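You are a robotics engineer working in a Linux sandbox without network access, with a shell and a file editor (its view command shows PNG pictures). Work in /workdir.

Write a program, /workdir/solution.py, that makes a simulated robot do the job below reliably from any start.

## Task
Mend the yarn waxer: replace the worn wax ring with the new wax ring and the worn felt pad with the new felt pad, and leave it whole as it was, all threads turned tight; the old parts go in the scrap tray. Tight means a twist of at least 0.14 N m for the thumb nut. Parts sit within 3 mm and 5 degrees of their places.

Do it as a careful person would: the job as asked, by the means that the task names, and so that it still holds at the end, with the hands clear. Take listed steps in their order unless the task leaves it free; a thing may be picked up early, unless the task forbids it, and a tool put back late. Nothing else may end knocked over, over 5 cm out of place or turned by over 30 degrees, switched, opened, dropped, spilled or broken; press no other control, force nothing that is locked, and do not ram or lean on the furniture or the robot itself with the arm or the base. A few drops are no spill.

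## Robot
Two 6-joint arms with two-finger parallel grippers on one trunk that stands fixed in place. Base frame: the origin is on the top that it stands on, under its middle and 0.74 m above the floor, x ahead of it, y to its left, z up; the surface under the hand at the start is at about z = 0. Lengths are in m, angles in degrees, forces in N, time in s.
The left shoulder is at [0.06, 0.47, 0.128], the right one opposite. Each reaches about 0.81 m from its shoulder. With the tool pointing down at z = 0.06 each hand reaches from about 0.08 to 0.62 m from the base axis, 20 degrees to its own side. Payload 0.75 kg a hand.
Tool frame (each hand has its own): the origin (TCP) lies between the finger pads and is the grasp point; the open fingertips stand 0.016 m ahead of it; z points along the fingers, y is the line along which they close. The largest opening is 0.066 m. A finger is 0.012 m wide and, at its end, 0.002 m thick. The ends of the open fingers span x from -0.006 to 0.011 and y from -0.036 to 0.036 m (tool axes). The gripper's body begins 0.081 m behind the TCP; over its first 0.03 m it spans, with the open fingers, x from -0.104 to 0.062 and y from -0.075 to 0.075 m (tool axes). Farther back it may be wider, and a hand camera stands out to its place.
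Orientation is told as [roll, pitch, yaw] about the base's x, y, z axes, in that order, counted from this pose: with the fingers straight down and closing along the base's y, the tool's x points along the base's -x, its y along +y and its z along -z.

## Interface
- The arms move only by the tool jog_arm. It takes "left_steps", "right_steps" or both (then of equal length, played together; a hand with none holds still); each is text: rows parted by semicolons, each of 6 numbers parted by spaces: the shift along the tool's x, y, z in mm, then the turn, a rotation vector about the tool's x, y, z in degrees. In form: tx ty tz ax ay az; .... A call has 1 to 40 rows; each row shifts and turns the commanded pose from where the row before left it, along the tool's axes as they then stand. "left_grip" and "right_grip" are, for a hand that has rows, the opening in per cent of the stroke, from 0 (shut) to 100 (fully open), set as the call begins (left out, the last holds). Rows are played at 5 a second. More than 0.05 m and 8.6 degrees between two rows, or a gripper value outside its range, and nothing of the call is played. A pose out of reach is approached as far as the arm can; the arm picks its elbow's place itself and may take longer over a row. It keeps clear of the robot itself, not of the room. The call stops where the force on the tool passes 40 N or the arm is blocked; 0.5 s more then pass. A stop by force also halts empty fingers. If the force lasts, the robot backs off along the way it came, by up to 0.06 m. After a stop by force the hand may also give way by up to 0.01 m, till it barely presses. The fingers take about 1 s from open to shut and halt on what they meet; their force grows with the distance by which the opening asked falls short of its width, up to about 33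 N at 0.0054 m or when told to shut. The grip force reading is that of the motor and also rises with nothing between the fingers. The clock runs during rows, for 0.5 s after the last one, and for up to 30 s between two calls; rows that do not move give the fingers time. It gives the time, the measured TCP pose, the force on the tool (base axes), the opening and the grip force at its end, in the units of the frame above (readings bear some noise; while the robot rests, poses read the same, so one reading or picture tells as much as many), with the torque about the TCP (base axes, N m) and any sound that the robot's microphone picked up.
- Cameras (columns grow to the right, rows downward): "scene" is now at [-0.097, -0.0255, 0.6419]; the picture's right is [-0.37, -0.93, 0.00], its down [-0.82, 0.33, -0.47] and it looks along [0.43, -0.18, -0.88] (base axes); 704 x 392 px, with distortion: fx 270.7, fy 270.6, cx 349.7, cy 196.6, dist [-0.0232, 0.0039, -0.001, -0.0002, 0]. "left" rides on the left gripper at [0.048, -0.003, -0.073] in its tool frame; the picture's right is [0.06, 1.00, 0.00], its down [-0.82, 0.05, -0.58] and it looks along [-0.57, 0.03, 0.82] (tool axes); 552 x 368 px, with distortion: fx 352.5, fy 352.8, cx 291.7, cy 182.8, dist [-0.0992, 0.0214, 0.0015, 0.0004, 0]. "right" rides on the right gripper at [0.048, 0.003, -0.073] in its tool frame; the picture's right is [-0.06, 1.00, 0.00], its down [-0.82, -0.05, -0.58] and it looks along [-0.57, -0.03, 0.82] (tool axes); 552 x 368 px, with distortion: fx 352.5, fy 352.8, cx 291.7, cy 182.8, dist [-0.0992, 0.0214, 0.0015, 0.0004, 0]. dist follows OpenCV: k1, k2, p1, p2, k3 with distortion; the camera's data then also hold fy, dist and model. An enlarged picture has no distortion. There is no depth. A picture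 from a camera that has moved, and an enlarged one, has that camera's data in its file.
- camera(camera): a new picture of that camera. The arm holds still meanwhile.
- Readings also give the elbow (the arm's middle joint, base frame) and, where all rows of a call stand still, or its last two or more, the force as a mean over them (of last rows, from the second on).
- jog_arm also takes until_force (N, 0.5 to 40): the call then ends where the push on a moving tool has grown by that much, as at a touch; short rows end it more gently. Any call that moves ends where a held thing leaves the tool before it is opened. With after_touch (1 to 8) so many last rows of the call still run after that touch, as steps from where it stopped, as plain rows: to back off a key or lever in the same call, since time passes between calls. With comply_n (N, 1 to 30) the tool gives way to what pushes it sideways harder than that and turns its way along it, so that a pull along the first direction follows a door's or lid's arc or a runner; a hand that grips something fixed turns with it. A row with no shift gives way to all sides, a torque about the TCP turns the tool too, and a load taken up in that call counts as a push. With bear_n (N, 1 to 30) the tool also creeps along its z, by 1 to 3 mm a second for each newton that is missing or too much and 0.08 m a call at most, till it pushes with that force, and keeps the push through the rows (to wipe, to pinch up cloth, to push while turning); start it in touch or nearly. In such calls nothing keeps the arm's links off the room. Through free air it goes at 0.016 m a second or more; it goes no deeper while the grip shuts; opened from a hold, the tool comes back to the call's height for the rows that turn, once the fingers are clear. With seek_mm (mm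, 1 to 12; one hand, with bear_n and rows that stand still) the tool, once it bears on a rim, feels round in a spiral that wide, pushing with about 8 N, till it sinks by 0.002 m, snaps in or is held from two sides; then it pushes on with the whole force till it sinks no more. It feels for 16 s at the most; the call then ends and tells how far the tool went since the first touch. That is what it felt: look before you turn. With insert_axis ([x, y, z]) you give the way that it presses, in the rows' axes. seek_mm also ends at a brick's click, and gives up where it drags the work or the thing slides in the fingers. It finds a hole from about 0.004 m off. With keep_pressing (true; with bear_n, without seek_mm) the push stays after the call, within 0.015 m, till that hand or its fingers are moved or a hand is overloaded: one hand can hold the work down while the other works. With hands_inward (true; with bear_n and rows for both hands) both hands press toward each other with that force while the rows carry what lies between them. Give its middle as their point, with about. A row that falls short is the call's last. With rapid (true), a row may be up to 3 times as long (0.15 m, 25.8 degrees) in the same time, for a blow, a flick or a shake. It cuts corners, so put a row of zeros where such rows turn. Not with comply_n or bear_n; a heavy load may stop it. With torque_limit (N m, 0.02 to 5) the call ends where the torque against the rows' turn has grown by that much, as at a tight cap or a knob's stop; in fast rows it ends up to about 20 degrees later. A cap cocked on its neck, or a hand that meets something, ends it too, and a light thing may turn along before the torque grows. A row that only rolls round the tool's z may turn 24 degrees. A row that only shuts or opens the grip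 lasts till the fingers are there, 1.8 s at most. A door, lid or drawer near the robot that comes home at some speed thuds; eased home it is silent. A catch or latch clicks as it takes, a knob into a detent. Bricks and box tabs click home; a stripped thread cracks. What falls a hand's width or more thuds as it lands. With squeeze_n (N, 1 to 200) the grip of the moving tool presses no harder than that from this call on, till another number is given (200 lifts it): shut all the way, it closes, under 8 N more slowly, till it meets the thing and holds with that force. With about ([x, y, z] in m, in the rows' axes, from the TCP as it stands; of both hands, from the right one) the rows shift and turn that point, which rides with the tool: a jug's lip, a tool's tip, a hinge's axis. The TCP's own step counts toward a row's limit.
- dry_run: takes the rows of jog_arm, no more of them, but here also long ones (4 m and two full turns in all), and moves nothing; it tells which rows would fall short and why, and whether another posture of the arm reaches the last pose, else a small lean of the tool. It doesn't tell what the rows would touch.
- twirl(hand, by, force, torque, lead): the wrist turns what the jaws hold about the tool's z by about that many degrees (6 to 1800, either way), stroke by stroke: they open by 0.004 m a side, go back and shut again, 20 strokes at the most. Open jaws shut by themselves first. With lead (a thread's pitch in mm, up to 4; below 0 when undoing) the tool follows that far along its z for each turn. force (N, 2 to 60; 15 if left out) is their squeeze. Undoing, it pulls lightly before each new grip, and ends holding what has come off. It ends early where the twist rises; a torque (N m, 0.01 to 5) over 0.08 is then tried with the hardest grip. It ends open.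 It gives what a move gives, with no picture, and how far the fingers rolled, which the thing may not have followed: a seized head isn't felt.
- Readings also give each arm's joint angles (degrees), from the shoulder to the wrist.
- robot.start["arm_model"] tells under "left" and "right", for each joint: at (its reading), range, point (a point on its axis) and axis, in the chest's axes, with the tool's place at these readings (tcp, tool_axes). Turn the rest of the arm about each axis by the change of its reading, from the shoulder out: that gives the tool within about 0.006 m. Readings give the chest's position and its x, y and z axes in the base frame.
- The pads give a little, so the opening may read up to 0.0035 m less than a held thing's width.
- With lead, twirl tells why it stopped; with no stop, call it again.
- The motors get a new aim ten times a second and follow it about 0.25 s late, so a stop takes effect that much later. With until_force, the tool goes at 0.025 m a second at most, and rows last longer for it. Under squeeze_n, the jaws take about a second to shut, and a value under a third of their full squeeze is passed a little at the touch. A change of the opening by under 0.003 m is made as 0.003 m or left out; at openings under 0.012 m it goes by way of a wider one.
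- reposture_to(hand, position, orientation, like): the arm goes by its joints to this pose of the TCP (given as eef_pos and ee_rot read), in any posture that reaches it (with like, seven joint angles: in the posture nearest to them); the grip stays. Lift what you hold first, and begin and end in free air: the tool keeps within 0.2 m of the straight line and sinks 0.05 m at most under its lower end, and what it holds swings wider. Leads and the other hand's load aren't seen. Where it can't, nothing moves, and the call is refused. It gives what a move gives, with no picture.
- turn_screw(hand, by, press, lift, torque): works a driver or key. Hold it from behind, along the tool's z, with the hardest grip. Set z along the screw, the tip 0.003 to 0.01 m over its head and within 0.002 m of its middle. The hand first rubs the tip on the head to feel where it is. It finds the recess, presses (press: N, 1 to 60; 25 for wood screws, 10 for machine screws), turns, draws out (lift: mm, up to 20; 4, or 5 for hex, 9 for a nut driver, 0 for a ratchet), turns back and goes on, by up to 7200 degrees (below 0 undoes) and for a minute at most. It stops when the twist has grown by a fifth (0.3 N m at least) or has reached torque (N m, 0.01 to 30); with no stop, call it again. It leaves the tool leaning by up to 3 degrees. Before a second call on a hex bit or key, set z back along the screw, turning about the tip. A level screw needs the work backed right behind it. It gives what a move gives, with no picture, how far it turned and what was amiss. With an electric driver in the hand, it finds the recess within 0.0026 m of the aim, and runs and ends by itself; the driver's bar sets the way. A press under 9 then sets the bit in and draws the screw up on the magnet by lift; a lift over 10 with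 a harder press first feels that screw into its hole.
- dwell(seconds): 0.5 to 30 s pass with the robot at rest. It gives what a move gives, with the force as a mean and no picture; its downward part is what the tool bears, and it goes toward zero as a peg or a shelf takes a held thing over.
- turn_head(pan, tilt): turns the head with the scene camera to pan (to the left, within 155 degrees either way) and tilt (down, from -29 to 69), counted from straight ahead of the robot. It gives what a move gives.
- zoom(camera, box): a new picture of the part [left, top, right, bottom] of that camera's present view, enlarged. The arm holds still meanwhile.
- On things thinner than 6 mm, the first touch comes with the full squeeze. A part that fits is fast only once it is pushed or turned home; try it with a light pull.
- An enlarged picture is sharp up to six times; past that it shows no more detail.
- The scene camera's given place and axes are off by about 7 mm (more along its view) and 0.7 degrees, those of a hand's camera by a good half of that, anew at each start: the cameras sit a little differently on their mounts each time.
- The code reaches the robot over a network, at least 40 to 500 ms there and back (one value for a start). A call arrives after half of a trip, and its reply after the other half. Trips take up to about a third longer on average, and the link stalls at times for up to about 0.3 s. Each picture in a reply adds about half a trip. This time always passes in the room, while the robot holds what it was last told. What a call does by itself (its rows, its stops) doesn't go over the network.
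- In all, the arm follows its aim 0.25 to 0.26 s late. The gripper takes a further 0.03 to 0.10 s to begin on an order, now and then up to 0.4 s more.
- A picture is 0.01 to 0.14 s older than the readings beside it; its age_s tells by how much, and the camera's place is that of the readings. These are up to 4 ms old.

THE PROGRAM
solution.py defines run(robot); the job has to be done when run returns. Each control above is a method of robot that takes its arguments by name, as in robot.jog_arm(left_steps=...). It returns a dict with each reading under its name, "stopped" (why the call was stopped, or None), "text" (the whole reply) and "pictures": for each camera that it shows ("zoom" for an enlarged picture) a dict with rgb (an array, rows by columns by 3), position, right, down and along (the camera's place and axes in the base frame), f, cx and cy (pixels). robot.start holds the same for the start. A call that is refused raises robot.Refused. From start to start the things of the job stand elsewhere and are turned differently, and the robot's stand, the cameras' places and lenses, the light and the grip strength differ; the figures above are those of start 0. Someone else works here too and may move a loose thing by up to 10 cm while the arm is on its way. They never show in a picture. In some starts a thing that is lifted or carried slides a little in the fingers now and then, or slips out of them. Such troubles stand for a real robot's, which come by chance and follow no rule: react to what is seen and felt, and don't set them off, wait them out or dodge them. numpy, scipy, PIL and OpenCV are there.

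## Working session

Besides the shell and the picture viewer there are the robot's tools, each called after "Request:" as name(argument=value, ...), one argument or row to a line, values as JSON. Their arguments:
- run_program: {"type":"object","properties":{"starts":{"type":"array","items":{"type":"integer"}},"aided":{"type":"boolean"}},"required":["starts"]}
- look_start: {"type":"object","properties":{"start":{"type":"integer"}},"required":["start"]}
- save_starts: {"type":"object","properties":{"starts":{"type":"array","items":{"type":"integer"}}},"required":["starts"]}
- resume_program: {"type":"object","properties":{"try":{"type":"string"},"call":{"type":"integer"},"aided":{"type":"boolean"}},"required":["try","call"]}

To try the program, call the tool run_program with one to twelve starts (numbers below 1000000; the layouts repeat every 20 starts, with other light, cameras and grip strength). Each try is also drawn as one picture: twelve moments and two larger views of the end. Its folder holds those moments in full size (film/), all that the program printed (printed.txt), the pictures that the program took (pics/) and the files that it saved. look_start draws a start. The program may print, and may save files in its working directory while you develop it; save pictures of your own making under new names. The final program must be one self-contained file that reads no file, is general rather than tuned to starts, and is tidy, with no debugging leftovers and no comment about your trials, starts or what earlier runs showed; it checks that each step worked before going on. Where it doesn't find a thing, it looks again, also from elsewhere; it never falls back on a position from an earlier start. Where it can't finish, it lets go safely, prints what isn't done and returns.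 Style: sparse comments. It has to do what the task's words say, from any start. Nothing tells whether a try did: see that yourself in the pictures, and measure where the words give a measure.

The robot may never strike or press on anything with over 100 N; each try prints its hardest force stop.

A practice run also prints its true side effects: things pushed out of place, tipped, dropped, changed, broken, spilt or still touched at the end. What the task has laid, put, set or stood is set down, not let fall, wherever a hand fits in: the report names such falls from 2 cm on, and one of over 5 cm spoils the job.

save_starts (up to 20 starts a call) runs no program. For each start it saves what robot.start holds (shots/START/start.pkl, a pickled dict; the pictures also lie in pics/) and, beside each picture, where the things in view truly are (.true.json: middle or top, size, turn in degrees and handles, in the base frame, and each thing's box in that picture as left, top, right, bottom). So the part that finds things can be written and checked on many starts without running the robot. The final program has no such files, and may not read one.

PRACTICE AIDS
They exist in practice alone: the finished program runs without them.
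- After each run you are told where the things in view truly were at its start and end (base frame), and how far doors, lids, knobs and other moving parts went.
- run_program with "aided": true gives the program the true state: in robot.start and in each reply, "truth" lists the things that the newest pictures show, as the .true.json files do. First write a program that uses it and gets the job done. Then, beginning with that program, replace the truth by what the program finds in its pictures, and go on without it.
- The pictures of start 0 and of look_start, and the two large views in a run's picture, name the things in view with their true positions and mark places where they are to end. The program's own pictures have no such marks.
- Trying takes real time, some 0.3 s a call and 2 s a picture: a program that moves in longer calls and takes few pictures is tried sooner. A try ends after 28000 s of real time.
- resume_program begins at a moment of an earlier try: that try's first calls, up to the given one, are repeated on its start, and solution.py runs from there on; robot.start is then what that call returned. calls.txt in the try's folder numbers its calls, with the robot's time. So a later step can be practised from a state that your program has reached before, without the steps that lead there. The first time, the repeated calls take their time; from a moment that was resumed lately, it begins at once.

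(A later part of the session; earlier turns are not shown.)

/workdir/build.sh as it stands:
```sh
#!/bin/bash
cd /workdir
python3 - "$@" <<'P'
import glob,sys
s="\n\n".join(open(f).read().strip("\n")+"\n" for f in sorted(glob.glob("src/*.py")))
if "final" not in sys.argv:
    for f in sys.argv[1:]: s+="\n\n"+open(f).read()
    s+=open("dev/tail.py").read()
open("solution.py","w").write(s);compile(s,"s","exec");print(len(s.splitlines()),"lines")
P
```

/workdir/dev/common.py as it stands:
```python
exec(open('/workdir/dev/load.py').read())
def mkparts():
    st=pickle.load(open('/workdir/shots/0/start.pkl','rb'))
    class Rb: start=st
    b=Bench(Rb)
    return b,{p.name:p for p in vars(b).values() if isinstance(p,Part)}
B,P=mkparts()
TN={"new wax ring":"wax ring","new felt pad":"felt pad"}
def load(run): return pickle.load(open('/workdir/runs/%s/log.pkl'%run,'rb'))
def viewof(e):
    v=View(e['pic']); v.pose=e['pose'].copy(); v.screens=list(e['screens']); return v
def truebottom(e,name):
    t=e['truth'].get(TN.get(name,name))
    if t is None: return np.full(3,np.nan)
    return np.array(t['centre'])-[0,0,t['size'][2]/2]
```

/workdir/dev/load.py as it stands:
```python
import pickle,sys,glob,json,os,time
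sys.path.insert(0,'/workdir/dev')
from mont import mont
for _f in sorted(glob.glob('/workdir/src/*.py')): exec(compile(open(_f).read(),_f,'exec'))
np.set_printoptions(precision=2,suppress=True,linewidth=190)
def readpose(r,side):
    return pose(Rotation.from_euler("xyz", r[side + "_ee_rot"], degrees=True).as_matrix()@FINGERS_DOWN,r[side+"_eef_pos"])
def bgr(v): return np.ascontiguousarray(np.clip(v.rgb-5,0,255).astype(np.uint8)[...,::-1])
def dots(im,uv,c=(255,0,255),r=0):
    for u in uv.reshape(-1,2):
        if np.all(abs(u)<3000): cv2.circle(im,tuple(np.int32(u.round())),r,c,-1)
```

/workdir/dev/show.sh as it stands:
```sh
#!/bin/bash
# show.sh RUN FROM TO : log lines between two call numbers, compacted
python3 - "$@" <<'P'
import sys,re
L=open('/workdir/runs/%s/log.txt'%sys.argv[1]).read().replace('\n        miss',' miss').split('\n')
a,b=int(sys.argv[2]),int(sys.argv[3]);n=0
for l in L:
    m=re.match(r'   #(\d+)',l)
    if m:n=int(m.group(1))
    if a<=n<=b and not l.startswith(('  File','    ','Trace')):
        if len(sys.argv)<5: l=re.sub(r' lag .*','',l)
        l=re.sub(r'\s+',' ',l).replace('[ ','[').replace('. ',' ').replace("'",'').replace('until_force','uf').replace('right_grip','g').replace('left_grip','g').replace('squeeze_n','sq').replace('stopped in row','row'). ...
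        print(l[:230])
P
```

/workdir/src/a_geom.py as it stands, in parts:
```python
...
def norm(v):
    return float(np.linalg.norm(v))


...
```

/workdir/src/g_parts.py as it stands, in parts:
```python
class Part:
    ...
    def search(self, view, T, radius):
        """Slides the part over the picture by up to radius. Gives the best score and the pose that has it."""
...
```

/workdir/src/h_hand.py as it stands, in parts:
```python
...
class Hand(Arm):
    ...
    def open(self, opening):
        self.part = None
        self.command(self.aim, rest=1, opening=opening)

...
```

View /workdir/pics/a.png

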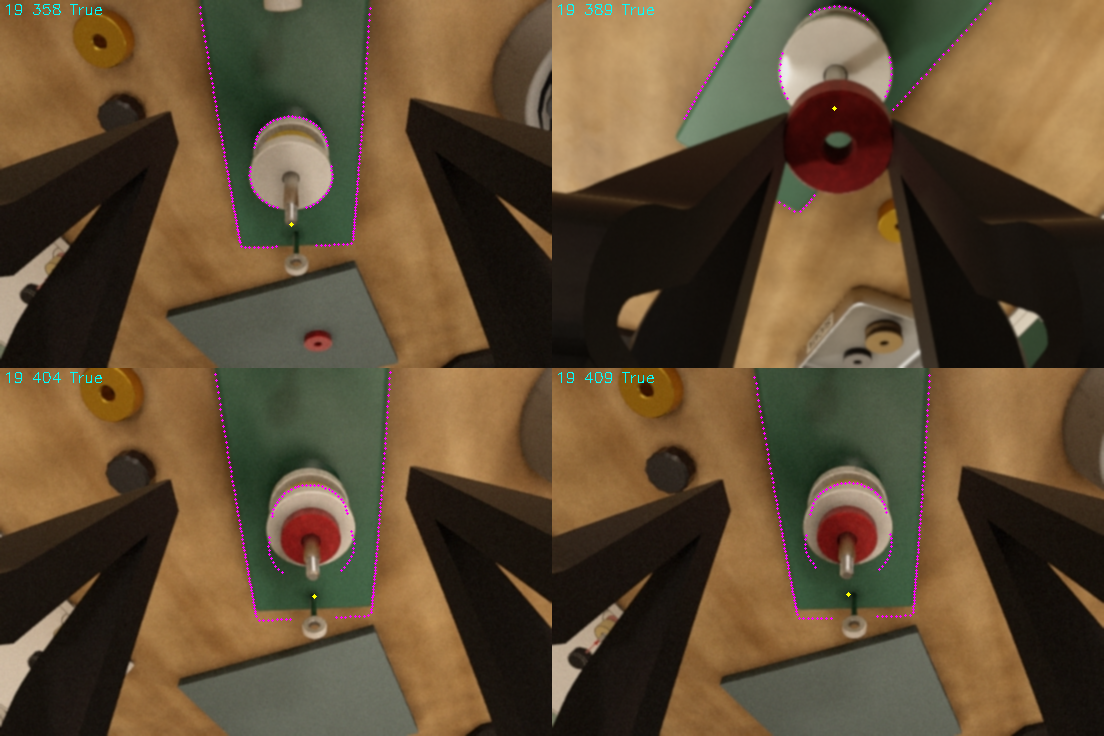

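View /workdir/pics/b.png

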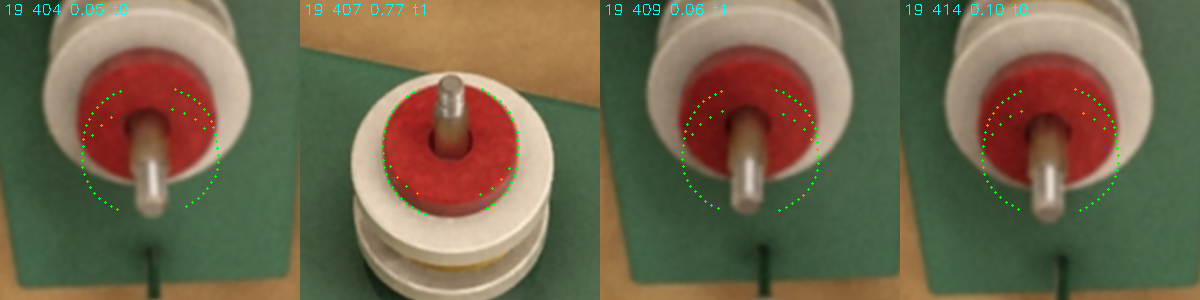

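```bash
cd /workdir && for r in 10 11; do echo == $r; grep -n "TROUBLE" runs/042_start$r/log.txt; for n in $(grep TROUBLE runs/042_start$r/log.txt | sed -E 's/.*#([0-9]+).*/\1/'); do dev/show.sh 042_start$r $((n-8)) $n | cut -c1-170; echo; done; done
```

```text
== 10
698:TROUBLE the new felt pad slipped out of the fingers (after #317)
754:TROUBLE the new felt pad slipped out of the fingers (after #339)
 #309 camera {camera: left}
 find[309] measure new felt pad 1 score 0.98 at [404.2 193.3 11.7] moved [-0.5 0.5 1 ] tilt 3 -true [-2 4.3 -0.8]
 #310 l [5.9 -0.4 -0.5 -0.2 -2.5 1.2] {uf: 12} p [405.6 182.7 41.6] F [5.3 -4.7 -1.3] tz -0.01 w 47.6/0.1 miss [-0.4 -2.3 -1 ]
 #311 l [0.8 5.2 10.5 0 0.8 -1 ] {uf: 12} p [406.6 185.7 37.5] F [2.7 -2.2 1.6] tz -0.03 w 47.6/0.1 miss [0.2 0.7 0.4]
 #312 l [-1 -1 6.1 -0 0.4 0.1] {uf: 12} p [406 186.3 33.1] F [-4.1 2.8 1.1] tz -0.04 w 47.6/0.0 miss [-0.7 1.3 1 ]
 #313 l [-0.8 -1.6 0.7 -0 -0.3 0.4] p [406.5 186.1 32.6] F [-4.7 4.2 -0.2] tz 0.00 w 47.6/0.0 miss [-0.2 1.2 0.5]
 #314 l [0 0 0 0 0 0.] {sq: 1.8, g: 0.0} p [407.3 185.2 32 ] F [-2.6 2 0.2] tz 0.01 w 29.2/2.6 
 #315 l [-3.9 -2.2 -30.6 0.6 -1.1 0.1] p [407.7 185 51.4] F [0.4 -0.9 -3.7] tz -0.02 w 29.2/2.1 miss [0.6 -0.1 -0.6]
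 #316 camera {camera: left}
 find[316] measure_hold new felt pad 15 score 1.20 at [407.2 193.2 28.6] moved [2.3 -0.7 -2.6] tilt 6 -true [-0.3 4.3 -2.9]
 find[316] measure_hold new felt pad 1 score 1.19 at [407 193.3 28.8] moved [2.1 -0.6 -2.4] tilt 5 -true [-0.4 4.3 -2.7]
set_down left (after #316)
 #317 l [-6.3 -4.3 -105.2 0.2 0.1 0.5] p [405.7 186.1 116.2] F [0.7 -0.2 -0.4] tz 0.04 w 12.0/0.1 STOP the held thing left the tool miss [-1.6 1.2 -40.3]
TROUBLE the new felt pad slipped out of the fingers (after #317)
recover new felt pad (after #317)

 #331 l [1.4 0.1 8.8 -0.2 0.5 -0.2] {uf: 12} p [406 188.5 34.9] F [0.6 -0.6 2.1] tz 0.03 w 48.0/0.0 miss [0.4 1.1 2.8]
 #332 l [-3 -2.9 0.1 0.3 -0 0.1] p [405.9 186.8 29.9] F [-5.6 3.3 0 ] tz 0.01 w 48.0/0.0 miss [0.4 -0.6 -2.2]
 #333 l [-1.7 -0 -11.3 0.7 -1 -0.1] p [405 185.7 30.9] F [0.7 -0.6 -3.7] tz -0.01 w 48.0/0.0 miss [-0.6 -1.6 -1.2]
 #334 l [1.7 3.1 0.5 -0.4 0 0 ] p [406.8 187.6 33.1] F [3.4 -3.5 -2.8] tz 0.04 w 48.0/0.0 miss [1.2 0.3 1 ]
 #335 l [0 0 0 0 0 0.] {sq: 1.8, g: 0.0} p [406.6 188.8 33.6] F [4.9 -3.6 0 ] tz 0.01 w 29.6/1.3 
 #336 l [-4.5 -2.6 -23.4 0.3 -0.4 0.1] p [407.1 188.4 52.6] F [0.4 0.1 -3.1] tz 0.02 w 29.6/1.3 miss [0.7 -0.2 -0.9]
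 #337 camera {camera: left}
 find[337] measure_hold new felt pad 15 score 1.14 at [405 197.1 29.4] moved [1.2 -0.4 -1.6] tilt 5 -true [-1.4 4.2 -2.1]
 find[337] measure_hold new felt pad 1 score 1.15 at [405 197.1 29.5] moved [1.1 -0.4 -1.5] tilt 5 -true [-1.4 4.2 -2 ]
set_down left (after #337)
 #338 l [-5.8 -4.5 -103.3 0.2 0.1 0.5] p [404.4 187.9 154.8] F [0.7 -1.5 -3.6] tz -0.03 w 29.6/1.1 miss [-1.7 -0.3 -1.7]
 #339 l [82.6 -207.2 16.7 -0.8 7.5 -14.5] p [299 -6.8 159.4] F [-4.3 7.9 -3.2] tz 0.00 w 6.8/0.1 STOP the held thing left the tool SOUND heard: thud miss [-1 0.7 2.5]
TROUBLE the new felt pad slipped out of the fingers (after #339)
recover new felt pad (after #339)

== 11
755:TROUBLE the new felt pad slipped out of the fingers (after #344)
 #336 r [-15.8 0.1 -112 -0.3 0.8 -0.2] p [246 30.2 147.3] F [0.3 0 -3.9] tz -0.04 w 30.0/1.6 miss [-0.3 1.4 -9.1]
 #337 r [115.7 -125.7 -17.5 3.7 6.7 37.4] p [335.3 -117.1 160.9] F [4.3 6.9 0.7] tz 0.03 w 30.0/1.0 miss [0.5 -0.2 4.9]
 #338 r [-0.9 1 23.9 -0.3 0.7 0 ] {uf: 20} p [334.3 -117.1 149.5] F [0.7 0.2 2.4] tz 0.00 w 30.0/1.8 miss [-0.4 0 2.8]
 #339 camera {camera: right}
 find[339] measure_hold new felt pad 15 score 1.04 at [333.2 -126 128.8] moved [-0.2 -0.2 0.4] tilt 1 -true [-1.7 -1 -2.7]
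 find[339] measure_hold new felt pad 1 score 1.05 at [333.2 -126 128.8] moved [-0.1 -0.2 0.4] tilt 0 -true [-1.7 -1 -2.7]
 waxer[339] True [335 -123.9 0.1] tilt 0.03 -true [-1 -1.9]
 #340 r [-2.2 0.7 8.8 0.3 -0.4 -0.2] {uf: 12} p [336.2 -115.5 141.1] F [1.6 0.6 2.9] tz 0.00 w 30.0/1.7 miss [0.9 1 0.5]
 #341 r [1.4 0.4 0 0.1 -0.9 -0.1] {uf: 12} p [335.7 -115.9 134.9] F [3.3 3.6 2.2] tz 0.01 w 30.0/2.1 miss [0.4 0.5 -0.7]
 #342 r [0.9 -0.1 3.1 -0.1 -0 0 ] {uf: 12} p [334.7 -116 132 ] F [3.6 4.6 1.5] tz 0.00 w 30.0/0.9 miss [-0.6 0.4 0.4]
slide right (after #342)
 #343 r [0.8 -1 14.1 -0.1 0.8 0.1] {uf: 12} p [334.4 -115.5 124.2] F [1.2 0.3 3.8] tz 0.01 w 30.0/1.9 miss [-1 1 -0.6]
 #344 r [0.5 -1.2 6.5 -0 0.2 0 ] {uf: 12} p [335 -115.8 115.4] F [0.2 0 1.7] tz 0.02 w 18.7/0.1 STOP the held thing left the tool miss [-0.4 0.6 -2.2]
TROUBLE the new felt pad slipped out of the fingers (after #344)
recover new felt pad (after #344)
```

```bash
cd /workdir && for r in 14 16; do echo == $r; for n in $(grep "TROUBLE.*slipped" runs/042_start$r/log.txt | sed -E 's/.*#([0-9]+).*/\1/'); do dev/show.sh 042_start$r $((n-7)) $((n+8)) | cut -c1-170; echo; done; done
```

```text
== 14
 #139 r [-4.8 2.3 -24.1 -0.1 -1.7 -0.1] {uf: 15} p [174.6 -90.1 87.4] F [1.7 1 -4.6] tz 0.00 w 45.8/16.5 miss [1 -0.3 -1.3]
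 #140 r [-0.3 1.3 -12.9 -0.2 -0.4 -0.3] {uf: 15} p [174.5 -90.4 100 ] F [2.6 -0.5 -5.3] tz 0.02 w 45.8/16.2 miss [1 -0.7 -0.3]
 #141 r [-0.6 1.4 -11.8 -0.1 0.2 -0.1] {uf: 15} p [173.3 -89.7 112.4] F [1.5 -0.9 -4.2] tz 0.01 w 45.8/16.7 miss [-0.2 0 0.5]
 #142 r [-0.3 0.2 -11.1 0 0.3 -0.1] {uf: 15} p [173.6 -89.3 122 ] F [0.9 -1 -4.9] tz 0.01 w 45.8/16.7 miss [0.2 0.4 -1.4]
 #143 r [0.2 0.4 -13.1 0 -0.4 0 ] {uf: 15} p [172 -88.6 136.7] F [0.9 0.4 -4.4] tz 0.02 w 45.8/16.5 miss [-1.4 1 1.6]
 #144 camera {camera: right}
 find[144] measure_hold porcelain disc 15 score 0.54 at [170.9 -92.5 119.6] moved [0.5 2 -0.1] tilt 1 -true [-3 -1.6 0.1]
 find[144] measure_hold porcelain disc 1 score 0.54 at [170.9 -92.6 119.6] moved [0.5 2 -0.1] tilt 1 -true [-3 -1.7 0.1]
set_down right (after #144)
 #145 r [-0.5 0.6 -17.8 -0 0 -0.1] p [171.8 -88.5 154.2] F [0.6 1.3 -5.1] tz -0.01 w 45.8/16.8 miss [1.3 1.4 -0.4]
 #146 r [116.5 77.5 3.2 0.3 2.3 -47.2] p [97.6 -207.6 157.5] F [0 1 2.] tz 0.00 w 0.0/22.1 STOP the held thing left the tool SOUND heard: thud miss [0.7 -0.3 3.2]
TROUBLE the porcelain disc slipped out of the fingers (after #146)
recover porcelain disc (after #146)
 #147 r [0 0 0 0 0 0.] {g: 90.77} p [97.6 -207.6 157.5] F [0.5 1.4 1.3] tz 0.00 w 59.5/0.0 
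survey (after #147)
 #148 r [110.7 -250 -55.9 -0.2 -1.2 120.2] p [300.5 -466 204.8] F [-3.2 0.2 -3.4] tz 0.01 w 59.5/0.0 miss [-0.4 1.6 -4.5]
 #149 zoom {camera: scene, box: [149, 103, 568, 292]}
 #150 zoom {camera: scene, box: [318, 168, 432, 267]}
 waxer[150] True rough [173.1 -94.1 0.1] tilt 0.02 -true [-3.9 -1.1]
 survey True [250 -380.] [225 167.5]
look_for porcelain disc (after #150)
 find[150] find_on_spindle porcelain disc 16 score 0.05 at [173 -94 59.3] moved [-0.1 0.1 -0.7] tilt 0 -true [46.1 85 58.8]
spot porcelain disc (after #150)
 #151 zoom {camera: scene, box: [389, 211, 436, 254]}
 find[151] identify porcelain disc 3 score 0.49 at [123.9 -181.5 -1.9] moved [-0.2 -0.1 -1.9] tilt 0 -true [-3.1 -2.5 -2.4]
 find[151] identify porcelain disc 66 score 0.48 at [128.6 -185.6 -14 ] moved [4.5 -5.7 -21.9] tilt 7 -true [2.1 -6.9 -14.5]
 #152 zoom {camera: scene, box: [355, 191, 399, 233]}
 find[152] identify porcelain disc 3 score 0.24 at [175.3 -95 28.6] moved [-6.1 2.2 11.3] tilt 0 -true [48.2 84 28.1]
 find[152] identify porcelain disc 66 score 0.23 at [167.7 -92 16.7] moved [-13.6 3.7 0.1] tilt 92 -true [45 85.7 11.5]
 #153 zoom {camera: scene, box: [430, 151, 474, 187]}
 find[153] identify porcelain disc 6 score 0.09 at [297.8 -336.8 -1 ] moved [-5.4 -0.5 -1 ] tilt 0 -true [170.8 -157.8 -1.5]
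 find[153] identify porcelain disc 66 score 0.49 at [294.4 -333.6 25.6] moved [-8.9 1.2 15.7] tilt 63 -true [171.4 -154.7 22.7]
 #154 zoom {camera: scene, box: [299, 132, 333, 166]}
 find[154] identify porcelain disc 3 score 0.13 at [415 69.4 4.3] moved [-1.1 15.4 4.3] tilt 0 -true [288 248.4 3.8]
 find[154] identify porcelain disc 66 score 0.23 at [400.6 58.4 9.1] moved [-15.5 2.9 1.2] tilt 40 -true [276.2 236.1 7.5]

== 16
 #356 camera {camera: right}
 find[356] measure brass weight 1 score 1.03 at [51.7 -220.7 -0.2] moved [-0.1 -0.3 1.1] tilt 2 -true [9.7 1.1 -0.2]
 #357 r [4.2 0 9.8 -0.6 -0.4 0.6] {uf: 12} p [53.8 -230.6 36.6] F [-0.6 1 2.9] tz 0.01 w 49.9/0.1 miss [-2.5 -0.8 -0.5]
 #358 r [-0.1 -2.6 10.4 0 -0.3 -0.1] {uf: 12} p [56.8 -229.1 26.3] F [0.3 -0.1 2.4] tz -0.04 w 49.9/0.0 miss [1 0.5 0.3]
 #359 r [-1.1 1.9 5.1 0 0.3 -0.7] {uf: 12} p [55.7 -230.1 20.9] F [-0.5 0.1 2.8] tz -0.05 w 49.9/0.1 miss [0 -0.7 -0.1]
 #360 r [0 0 0 0 0 0.] {sq: 200, g: 0.0} p [55 -230 20.1] F [0.8 -1 1.8] tz -0.04 w 32.8/32.6 
 #361 r [-4.7 -2.8 -28.6 0.9 -1.4 0 ] p [54.1 -229.6 41.8] F [0.9 -0.2 -3.4] tz -0.02 w 33.5/0.1 miss [-1.3 0.4 1.7]
 #362 camera {camera: right}
 find[362] measure_hold brass weight 15 score 0.34 at [50.6 -221 12.7] moved [-1.3 -0.3 -9.1] tilt 26 -true [11.1 -2.2 11.8]
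 find[362] measure_hold brass weight 1 score 0.09 at [51.3 -222.5 21.8] moved [-0.7 -1.8 -0 ] tilt 2 -true [10.3 -0.8 21.8]
put_on right (after #362)
bring_over_stud right (after #362)
 #363 r [3.7 1.1 -114.3 0.2 0.1 0.3] p [54.5 -229.4 47.8] F [0.7 -2.7 0.8] tz -0.01 w 0.0/25.9 STOP the held thing left the tool miss [-2.1 0.3 -108.3]
TROUBLE the brass weight slipped out of the fingers (after #363)
recover brass weight (after #363)
 #364 r [0 0 0 0 0 0.] {g: 69.59} p [54.3 -229.4 47.6] F [0.8 -2.5 0.5] tz 0.00 w 46.4/0.0 
 #365 l [0 0 0 0 0 0.] {g: 69.59} p [300.3 469.6 203.3] F [-0.7 -0.2 -0.1] tz 0.01 w 46.4/0.1 
survey (after #365)
 #366 r [3.1 0.1 -113.4 0.6 -0.6 0.3] p [55.7 -231.6 155 ] F [0 0 -3.1] tz -0.01 w 46.4/0.1 miss [0.6 -1.8 -1.2]
 #367 r [93.6 -265.5 -51.3 -4.4 1.8 121 ] p [286.4 -474.9 207.2] F [-3.9 0.6 -1.7] tz 0.04 w 46.4/0.2 miss [-1.4 1.5 -4.4]
 #368 zoom {camera: scene, box: [96, 87, 608, 305]}
 #369 zoom {camera: scene, box: [348, 161, 476, 292]}
 waxer[369] True rough [160.3 -169.4 -0.1] tilt 0.01 -true [9.3 0.6]
 survey True [287.5 -405 ] [247.5 107.5]
look_for brass weight (after #369)
 find[369] find_on_spindle brass weight 10 score 0.12 at [160.1 -169.1 73.4] moved [-0.2 0.3 -4.6] tilt 0 -true [119.2 52.9 73.4]
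spot brass weight (after #369)
 #370 zoom {camera: scene, box: [418, 246, 480, 301]}
 find[370] identify brass weight 3 score 0.90 at [51.2 -225.3 -5.3] moved [1.3 -1.7 -5.3] tilt 0 -true [10.1 -3.2 -5.3]
 find[370] identify brass weight 66 score 0.93 at [50.8 -224.6 -2.1] moved [0.8 -3.7 -7.5] tilt 4 -true [9.3 -2.2 -2.1]
install brass weight (after #370)
fetch brass weight (after #370)
pick right brass weight (after #370)
 #371 r [-20 280.2 46 6.4 -2.7 -105.7] {g: 100.0} p [61.9 -251.2 158.6] F [0.3 -3.3 -1.6] tz -0.03 w 65.9/0.0 miss [-0 1.5 2.2]
```

```bash
cd /workdir && cat > dev/tight.py <<'E'
import re,sys,glob
for d in sorted(sum((glob.glob('/workdir/runs/%s*'%a) for a in sys.argv[1:]),[])):
    L=open(d+'/log.txt').read().split('\n'); out=[]
    for i,l in enumerate(L):
        if l.startswith('tighten'):
            prev=[x for x in L[:i] if x.startswith('   #')][-1]; t=[]
            for x in L[i+1:]:
                m=re.match(r'   #\d+ r \[([^\]]*)\].* tz (\S+)',x)
                if not m or abs(float(m.group(1).split()[5])-2.5)>.1: break
                t.append(int(round(100*float(m.group(2)))))
            out.append('fr %s from %s: %s'%(l.split()[2],re.search(r'tz (\S+)',prev).group(1),' '.join(map(str,t))))
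    print(d.split('/')[-1],' | '.join(out), 'CRACK' if any('crack' in l for l in L) else '')
E
python3 dev/tight.py 039 042
```

```text
039_start10  
039_start12 fr 0.05 from -0.19: 13 22 21 23 29 28 27 38 
039_start15  
039_start18 fr 0.04 from -0.16: 13 21 22 22 26 26 32 
039_start4 fr 0.05 from -0.27: 6 21 23 21 25 27 29 
039_start5 fr 0.06 from -0.17: 9 17 24 27 31 
039_start6 fr 0.03 from -0.16: 16 18 23 23 29 
039_start7 fr 0.04 from -0.15: 10 23 25 24 26 25 52 
042_start10 fr 0.05 from -0.10: 13 24 30 
042_start11 fr 0.04 from -0.21: 10 21 24 28 28 
042_start14 fr 0.03 from -0.24: 3 24 22 22 24 26 22 21 30 34 
042_start16 fr 0.03 from -0.16: 13 19 20 24 24 23 26 36 
042_start17 fr 0.04 from -0.17: 8 16 20 20 22 21 26 29 
042_start19  
042_start8  
042_start9 fr 0.03 from -0.17: 11 29 27 
```

```bash
cd /workdir && ./build.sh && python3 -c "import ast;ast.parse(open('solution.py').read())"
```

```text
1762 lines
```

Request:
run_program(
  starts=[8,19,20,21,22,23,24,25],
  aided=true,
)

```text
start 8: the program ran to its end; ended at 821 s after 545 calls; force stops 0; side effects: none; picture: runs/043_start8/film.png
truly, at the start (base frame, m): yarn waxer middle [0.235, -0.049, 0.054], turned -72.0 degrees; porcelain disc middle [0.235, -0.049, 0.039], turned -72.0 degrees; wax ring middle [0.322, 0.202, 0.02], turned 91.0 degrees; porcelain disc middle [0.235, -0.049, 0.064], turned -72.0 degrees; felt pad middle [0.376, 0.202, 0.017], turned -30.0 degrees; brass weight middle [0.235, -0.049, 0.086], turned -72.0 degrees; thumb nut middle [0.235, -0.049, 0.105], turned -72.0 degrees; scrap tray top [0.361, -0.349, 0.004], turned -95.0 degrees; waxer parts board middle [0.337, 0.203, 0.006], turned -91.0 degrees; leaflet middle [0.588, -0.028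, 0.133], turned -88.0 degrees; scrap tray middle [0.361, -0.349, 0.011], turned -95.0 degrees
truly, at the end (base frame, m): yarn waxer middle [0.235, -0.05, 0.054], turned -72.0 degrees; porcelain disc middle [0.235, -0.05, 0.039], turned -72.0 degrees; porcelain disc middle [0.235, -0.05, 0.064], turned -66.0 degrees; felt pad middle [0.235, -0.049, 0.073], turned 0.0 degrees; brass weight middle [0.235, -0.049, 0.086], turned -58.0 degrees; thumb nut middle [0.235, -0.05, 0.105], turned -140.0 degrees; worn wax ring middle [0.331, -0.351, 0.012], turned -106.0 degrees; worn felt pad middle [0.382, -0.345, 0.009], turned -116.0 degrees; scrap tray top [0.36, -0.345, 0.004], turned -95.0 degrees; scrap tray middle [0.36, -0.345, 0.011], turned -95.0 degrees; waxer parts board middle [0.337, 0.203, 0.006], turned -91.0 degrees
Trouble: the porcelain disc slipped out of the fingers

start 19: the program ran to its end; ended at 765 s after 525 calls; force stops 0; side effects: none; picture: runs/043_start19/film.png
truly, at the start (base frame, m): yarn waxer middle [0.191, -0.03, 0.054], turned -108.0 degrees; porcelain disc middle [0.191, -0.03, 0.039], turned -108.0 degrees; wax ring middle [0.361, 0.245, 0.02], turned 115.0 degrees; porcelain disc middle [0.191, -0.03, 0.064], turned -108.0 degrees; felt pad middle [0.259, 0.236, 0.017], turned -105.0 degrees; brass weight middle [0.191, -0.03, 0.086], turned -108.0 degrees; thumb nut middle [0.191, -0.03, 0.105], turned -108.0 degrees; scrap tray top [0.334, -0.295, 0.004], turned -97.0 degrees; leaflet middle [0.541, -0.103, 0.133], turned -88.0 degrees; scrap tray middle [0.334, -0.295, 0.011], turned -97.0 degrees; waxer parts board middle [0.294, 0.24, 0.006], turned -88.0 degrees
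truly, at the end (base frame, m): yarn waxer middle [0.197, -0.036, 0.054], turned -112.0 degrees; porcelain disc middle [0.197, -0.036, 0.039], turned -115.0 degrees; porcelain disc middle [0.197, -0.037, 0.064], turned -116.0 degrees; felt pad middle [0.197, -0.036, 0.073], turned -73.0 degrees; brass weight middle [0.197, -0.036, 0.086], turned -109.0 degrees; thumb nut middle [0.197, -0.036, 0.105], turned -50.0 degrees; worn wax ring middle [0.327, -0.318, 0.012], turned -136.0 degrees; worn felt pad middle [0.332, -0.268, 0.009], turned -119.0 degrees; scrap tray top [0.329, -0.293, 0.004], turned -97.0 degrees; scrap tray middle [0.329, -0.293, 0.011], turned -97.0 degrees; waxer parts board middle [0.294, 0.24, 0.006], turned -88.0 degrees; leaflet middle [0.541, -0.103, 0.133], turned -88.0 degrees

start 20: the program ran to its end; ended at 936 s after 555 calls; force stops 0; side effects: none; picture: runs/043_start20/film.png
truly, at the start (base frame, m): yarn waxer middle [0.233, -0.053, 0.054], turned -66.0 degrees; porcelain disc middle [0.233, -0.053, 0.039], turned -66.0 degrees; wax ring middle [0.263, 0.159, 0.02], turned 143.0 degrees; porcelain disc middle [0.233, -0.053, 0.064], turned -66.0 degrees; felt pad middle [0.18, 0.205, 0.017], turned -45.0 degrees; brass weight middle [0.233, -0.053, 0.086], turned -66.0 degrees; thumb nut middle [0.233, -0.053, 0.105], turned -66.0 degrees; scrap tray top [0.344, -0.312, 0.004], turned -83.0 degrees; leaflet middle [0.552, -0.024, 0.133], turned -87.0 degrees; waxer parts board middle [0.288, 0.201, 0.006], turned -84.0 degrees; scrap tray middle [0.344, -0.312, 0.011], turned -83.0 degrees
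truly, at the end (base frame, m): yarn waxer middle [0.232, -0.054, 0.054], turned -66.0 degrees; porcelain disc middle [0.233, -0.054, 0.039], turned -67.0 degrees; porcelain disc middle [0.232, -0.054, 0.064], turned -68.0 degrees; felt pad middle [0.233, -0.054, 0.073], turned 35.0 degrees; brass weight middle [0.233, -0.054, 0.086], turned -66.0 degrees; thumb nut middle [0.232, -0.054, 0.105], turned -134.0 degrees; worn wax ring middle [0.341, -0.339, 0.012], turned -75.0 degrees; worn felt pad middle [0.356, -0.307, 0.009], turned -102.0 degrees; scrap tray top [0.342, -0.31, 0.004], turned -82.0 degrees; scrap tray middle [0.342, -0.31, 0.011], turned -82.0 degrees; waxer parts board middle [0.289, 0.2, 0.006], turned -84.0 degrees
Trouble: the new felt pad slipped out of the fingers

start 21: the program ran to its end; ended at 855 s after 539 calls; force stops 0; side effects: none; picture: runs/043_start21/film.png
truly, at the start (base frame, m): yarn waxer middle [0.156, -0.09, 0.054], turned -99.0 degrees; porcelain disc middle [0.156, -0.09, 0.039], turned -99.0 degrees; wax ring middle [0.133, 0.153, 0.02], turned -90.0 degrees; porcelain disc middle [0.156, -0.09, 0.064], turned -99.0 degrees; felt pad middle [0.214, 0.185, 0.017], turned -132.0 degrees; brass weight middle [0.156, -0.09, 0.086], turned -99.0 degrees; thumb nut middle [0.156, -0.09, 0.105], turned -99.0 degrees; scrap tray top [0.218, -0.33, 0.004], turned -60.0 degrees; waxer parts board middle [0.229, 0.171, 0.006], turned -101.0 degrees; leaflet middle [0.502, -0.116, 0.133], turned -92.0 degrees; scrap tray middle [0.218, -0.33, 0.011], turned -60.0 degrees
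truly, at the end (base frame, m): yarn waxer middle [0.156, -0.09, 0.054], turned -99.0 degrees; porcelain disc middle [0.156, -0.09, 0.039], turned -99.0 degrees; porcelain disc middle [0.155, -0.09, 0.064], turned -118.0 degrees; felt pad middle [0.156, -0.09, 0.073], turned -90.0 degrees; brass weight middle [0.156, -0.09, 0.086], turned -97.0 degrees; thumb nut middle [0.156, -0.09, 0.105], turned 174.0 degrees; worn wax ring middle [0.232, -0.352, 0.012], turned 159.0 degrees; worn felt pad middle [0.205, -0.309, 0.009], turned -76.0 degrees; scrap tray top [0.224, -0.325, 0.004], turned -61.0 degrees; scrap tray middle [0.224, -0.325, 0.011], turned -61.0 degrees; waxer parts board middle [0.229, 0.171, 0.006], turned -101.0 degrees; leaflet middle [0.502, -0.116, 0.133], turned -92.0 degrees
Trouble: the new felt pad isn't where it was

start 22: the program ran to its end; ended at 889 s after 539 calls; force stops 0; side effects: none; picture: runs/043_start22/film.png
truly, at the start (base frame, m): yarn waxer middle [0.306, -0.087, 0.054], turned -93.0 degrees; porcelain disc middle [0.306, -0.087, 0.039], turned -93.0 degrees; wax ring middle [0.266, 0.207, 0.02], turned -88.0 degrees; porcelain disc middle [0.306, -0.087, 0.064], turned -93.0 degrees; felt pad middle [0.197, 0.245, 0.017], turned 179.0 degrees; brass weight middle [0.306, -0.087, 0.086], turned -93.0 degrees; thumb nut middle [0.306, -0.087, 0.105], turned -93.0 degrees; worn wax ring middle [0.306, -0.087, 0.052], turned -93.0 degrees; worn felt pad middle [0.306, -0.087, 0.073], turned -93.0 degrees; scrap tray top [0.284, -0.337, 0.004], turned -95.0 degrees; leaflet middle [0.518, -0.153, 0.133], turned -100.0 degrees; scrap tray middle [0.284, -0.337, 0.011], turned -95.0 degrees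; waxer parts board middle [0.272, 0.242, 0.006], turned -98.0 degrees
truly, at the end (base frame, m): yarn waxer middle [0.298, -0.093, 0.054], turned -88.0 degrees; porcelain disc middle [0.298, -0.093, 0.039], turned -84.0 degrees; wax ring middle [0.298, -0.093, 0.052], turned -129.0 degrees; porcelain disc middle [0.298, -0.093, 0.064], turned -98.0 degrees; felt pad middle [0.298, -0.093, 0.073], turned 124.0 degrees; brass weight middle [0.298, -0.093, 0.086], turned -145.0 degrees; thumb nut middle [0.298, -0.093, 0.105], turned 103.0 degrees; worn wax ring middle [0.282, -0.308, 0.012], turned -78.0 degrees; worn felt pad middle [0.251, -0.341, 0.009], turned -128.0 degrees; scrap tray top [0.281, -0.33, 0.004], turned -96.0 degrees; scrap tray middle [0.281, -0.33, 0.011], turned -96.0 degrees; waxer parts board middle [0.272, 0.242, 0.006], turned -98.0 degrees; leaflet middle [0.518, -0.153, 0.133], turned -100.0 degrees

start 23: the program ran to its end; ended at 954 s after 527 calls; force stops 0; side effects: none; picture: runs/043_start23/film.png
truly, at the start (base frame, m): yarn waxer middle [0.219, -0.12, 0.054], turned -106.0 degrees; porcelain disc middle [0.219, -0.12, 0.039], turned -106.0 degrees; wax ring middle [0.17, 0.129, 0.02], turned 136.0 degrees; porcelain disc middle [0.219, -0.12, 0.064], turned -106.0 degrees; felt pad middle [0.262, 0.141, 0.017], turned 138.0 degrees; brass weight middle [0.219, -0.12, 0.086], turned -106.0 degrees; thumb nut middle [0.219, -0.12, 0.105], turned -106.0 degrees; worn wax ring middle [0.219, -0.12, 0.052], turned -106.0 degrees; worn felt pad middle [0.219, -0.12, 0.073], turned -106.0 degrees; scrap tray top [0.218, -0.345, 0.004], turned -83.0 degrees; scrap tray middle [0.218, -0.345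, 0.011], turned -83.0 degrees; leaflet middle [0.431, -0.123, 0.133], turned -90.0 degrees; waxer parts board middle [0.198, 0.15, 0.006], turned -89.0 degrees
truly, at the end (base frame, m): yarn waxer middle [0.219, -0.121, 0.054], turned -106.0 degrees; porcelain disc middle [0.219, -0.121, 0.039], turned -106.0 degrees; porcelain disc middle [0.219, -0.122, 0.064], turned -100.0 degrees; felt pad middle [0.219, -0.121, 0.073], turned 42.0 degrees; brass weight middle [0.219, -0.122, 0.086], turned -94.0 degrees; thumb nut middle [0.219, -0.121, 0.105], turned -168.0 degrees; worn wax ring middle [0.225, -0.372, 0.012], turned -47.0 degrees; worn felt pad middle [0.218, -0.323, 0.009], turned -100.0 degrees; scrap tray top [0.224, -0.348, 0.004], turned -84.0 degrees; scrap tray middle [0.224, -0.348, 0.011], turned -84.0 degrees; leaflet middle [0.431, -0.123, 0.133], turned -90.0 degrees; waxer parts board middle [0.198, 0.15, 0.006], turned -89.0 degrees

start 24: the program ran to its end; ended at 796 s after 507 calls; force stops 0; side effects: none; picture: runs/043_start24/film.png
truly, at the start (base frame, m): yarn waxer middle [0.247, -0.046, 0.054], turned -107.0 degrees; porcelain disc middle [0.247, -0.046, 0.039], turned -107.0 degrees; wax ring middle [0.167, 0.246, 0.02], turned 174.0 degrees; porcelain disc middle [0.247, -0.046, 0.064], turned -107.0 degrees; felt pad middle [0.215, 0.211, 0.017], turned -118.0 degrees; brass weight middle [0.247, -0.046, 0.086], turned -107.0 degrees; thumb nut middle [0.247, -0.046, 0.105], turned -107.0 degrees; worn felt pad middle [0.247, -0.046, 0.073], turned -107.0 degrees; scrap tray top [0.246, -0.34, 0.004], turned -95.0 degrees; leaflet middle [0.478, -0.033, 0.133], turned -92.0 degrees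; waxer parts board middle [0.231, 0.206, 0.006], turned -96.0 degrees; scrap tray middle [0.246, -0.34, 0.011], turned -95.0 degrees
truly, at the end (base frame, m): yarn waxer middle [0.246, -0.046, 0.054], turned -107.0 degrees; porcelain disc middle [0.246, -0.046, 0.039], turned -104.0 degrees; wax ring middle [0.247, -0.046, 0.052], turned 51.0 degrees; porcelain disc middle [0.246, -0.046, 0.064], turned -102.0 degrees; felt pad middle [0.246, -0.046, 0.073], turned 174.0 degrees; brass weight middle [0.246, -0.046, 0.086], turned -106.0 degrees; thumb nut middle [0.246, -0.046, 0.105], turned -158.0 degrees; worn wax ring middle [0.234, -0.362, 0.012], turned -108.0 degrees; worn felt pad middle [0.241, -0.314, 0.009], turned -108.0 degrees; scrap tray top [0.24, -0.337, 0.004], turned -95.0 degrees; scrap tray middle [0.24, -0.337, 0.011], turned -95.0 degrees; waxer parts board middle [0.231, 0.206, 0.006], turned -96.0 degrees

start 25: the program ran to its end; ended at 720 s after 514 calls; force stops 0; side effects: none; picture: runs/043_start25/film.png
truly, at the start (base frame, m): yarn waxer middle [0.26, 0.006, 0.054], turned -71.0 degrees; porcelain disc middle [0.26, 0.006, 0.039], turned -71.0 degrees; wax ring middle [0.246, 0.226, 0.02], turned -114.0 degrees; porcelain disc middle [0.26, 0.006, 0.064], turned -71.0 degrees; felt pad middle [0.417, 0.214, 0.017], turned -16.0 degrees; brass weight middle [0.26, 0.006, 0.086], turned -71.0 degrees; thumb nut middle [0.26, 0.006, 0.105], turned -71.0 degrees; worn wax ring middle [0.26, 0.006, 0.052], turned -71.0 degrees; worn felt pad middle [0.26, 0.006, 0.073], turned -71.0 degrees; scrap tray top [0.331, -0.267, 0.004], turned -87.0 degrees; waxer parts board middle [0.346, 0.273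, 0.006], turned -87.0 degrees; scrap tray middle [0.331, -0.267, 0.011], turned -87.0 degrees; leaflet middle [0.606, -0.034, 0.133], turned -88.0 degrees
truly, at the end (base frame, m): yarn waxer middle [0.26, 0.006, 0.054], turned -71.0 degrees; porcelain disc middle [0.26, 0.006, 0.039], turned -73.0 degrees; porcelain disc middle [0.26, 0.006, 0.064], turned -86.0 degrees; felt pad middle [0.26, 0.006, 0.073], turned -73.0 degrees; brass weight middle [0.26, 0.006, 0.086], turned -88.0 degrees; thumb nut middle [0.26, 0.006, 0.105], turned 8.0 degrees; worn wax ring middle [0.329, -0.292, 0.012], turned -61.0 degrees; worn felt pad middle [0.328, -0.244, 0.009], turned -71.0 degrees; scrap tray top [0.328, -0.266, 0.004], turned -87.0 degrees; scrap tray middle [0.328, -0.266, 0.011], turned -87.0 degrees; waxer parts board middle [0.346, 0.273, 0.006], turned -87.0 degrees
```

```bash
cd /workdir && cat > dev/moved.py <<'E'
exec(open('/workdir/dev/common.py').read())
for d in sorted(sum((glob.glob('/workdir/runs/%s*'%a) for a in sys.argv[1:]),[])):
    run=d.split('/')[-1]; last={}; out=[]; prev=0
    for e in load(run):
        for k in ('yarn waxer','scrap tray','leaflet','waxer parts board'):
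            t=e['truth'].get(k)
            if t:
                c=np.array(t['centre'])
                if k in last and norm(c-last[k])>0.0019: out.append('%s %d..%d %s'%(k.split()[-1],prev,e['n'],((c-last[k])[:2]*1e3).round().astype(int)))
                last[k]=c
        prev=e['n']
    print(run,'; '.join(out))
E
python3 dev/moved.py 043 042_start1[0-7]; python3 dev/tight.py 043
```

```text
042_start10 tray 177..185 [-5  5]
042_start11 tray 174..182 [ 1 -4]
042_start14 tray 193..202 [-2 -5]
042_start16 waxer 20..96 [-1 -4]; tray 173..182 [ 1 -4]
042_start17 tray 163..171 [-4  5]
043_start19 tray 169..177 [-5  2]; waxer 282..296 [ 6 -6]
043_start20 tray 176..184 [-2  2]
043_start21 tray 178..188 [5 5]
043_start22 waxer 20..121 [-1 -2]; tray 198..207 [-3  7]; waxer 307..322 [-7 -4]
043_start23 tray 178..188 [ 6 -3]
043_start24 tray 168..176 [-6  3]
043_start25 tray 188..196 [-3  1]
043_start8 tray 198..206 [-2  4]
043_start19 fr 0.03 from -0.25: 11 25 28 
043_start20 fr 0.05 from -0.16: 15 20 19 20 23 26 27 
043_start21 fr 0.05 from -0.15: 12 26 28 29 
043_start22 fr 0.04 from -0.21: 12 23 25 25 26 24 45 
043_start23 fr 0.03 from -0.19: 9 24 25 25 29 
043_start24 fr 0.03 from -0.16: 12 21 22 23 19 28 27 
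043_start25 fr 0.05 from -0.16: 12 21 25 25 25 21 18 23 32 29 
043_start8 fr 0.06 from -0.17: 9 21 25 31 25 40 
```

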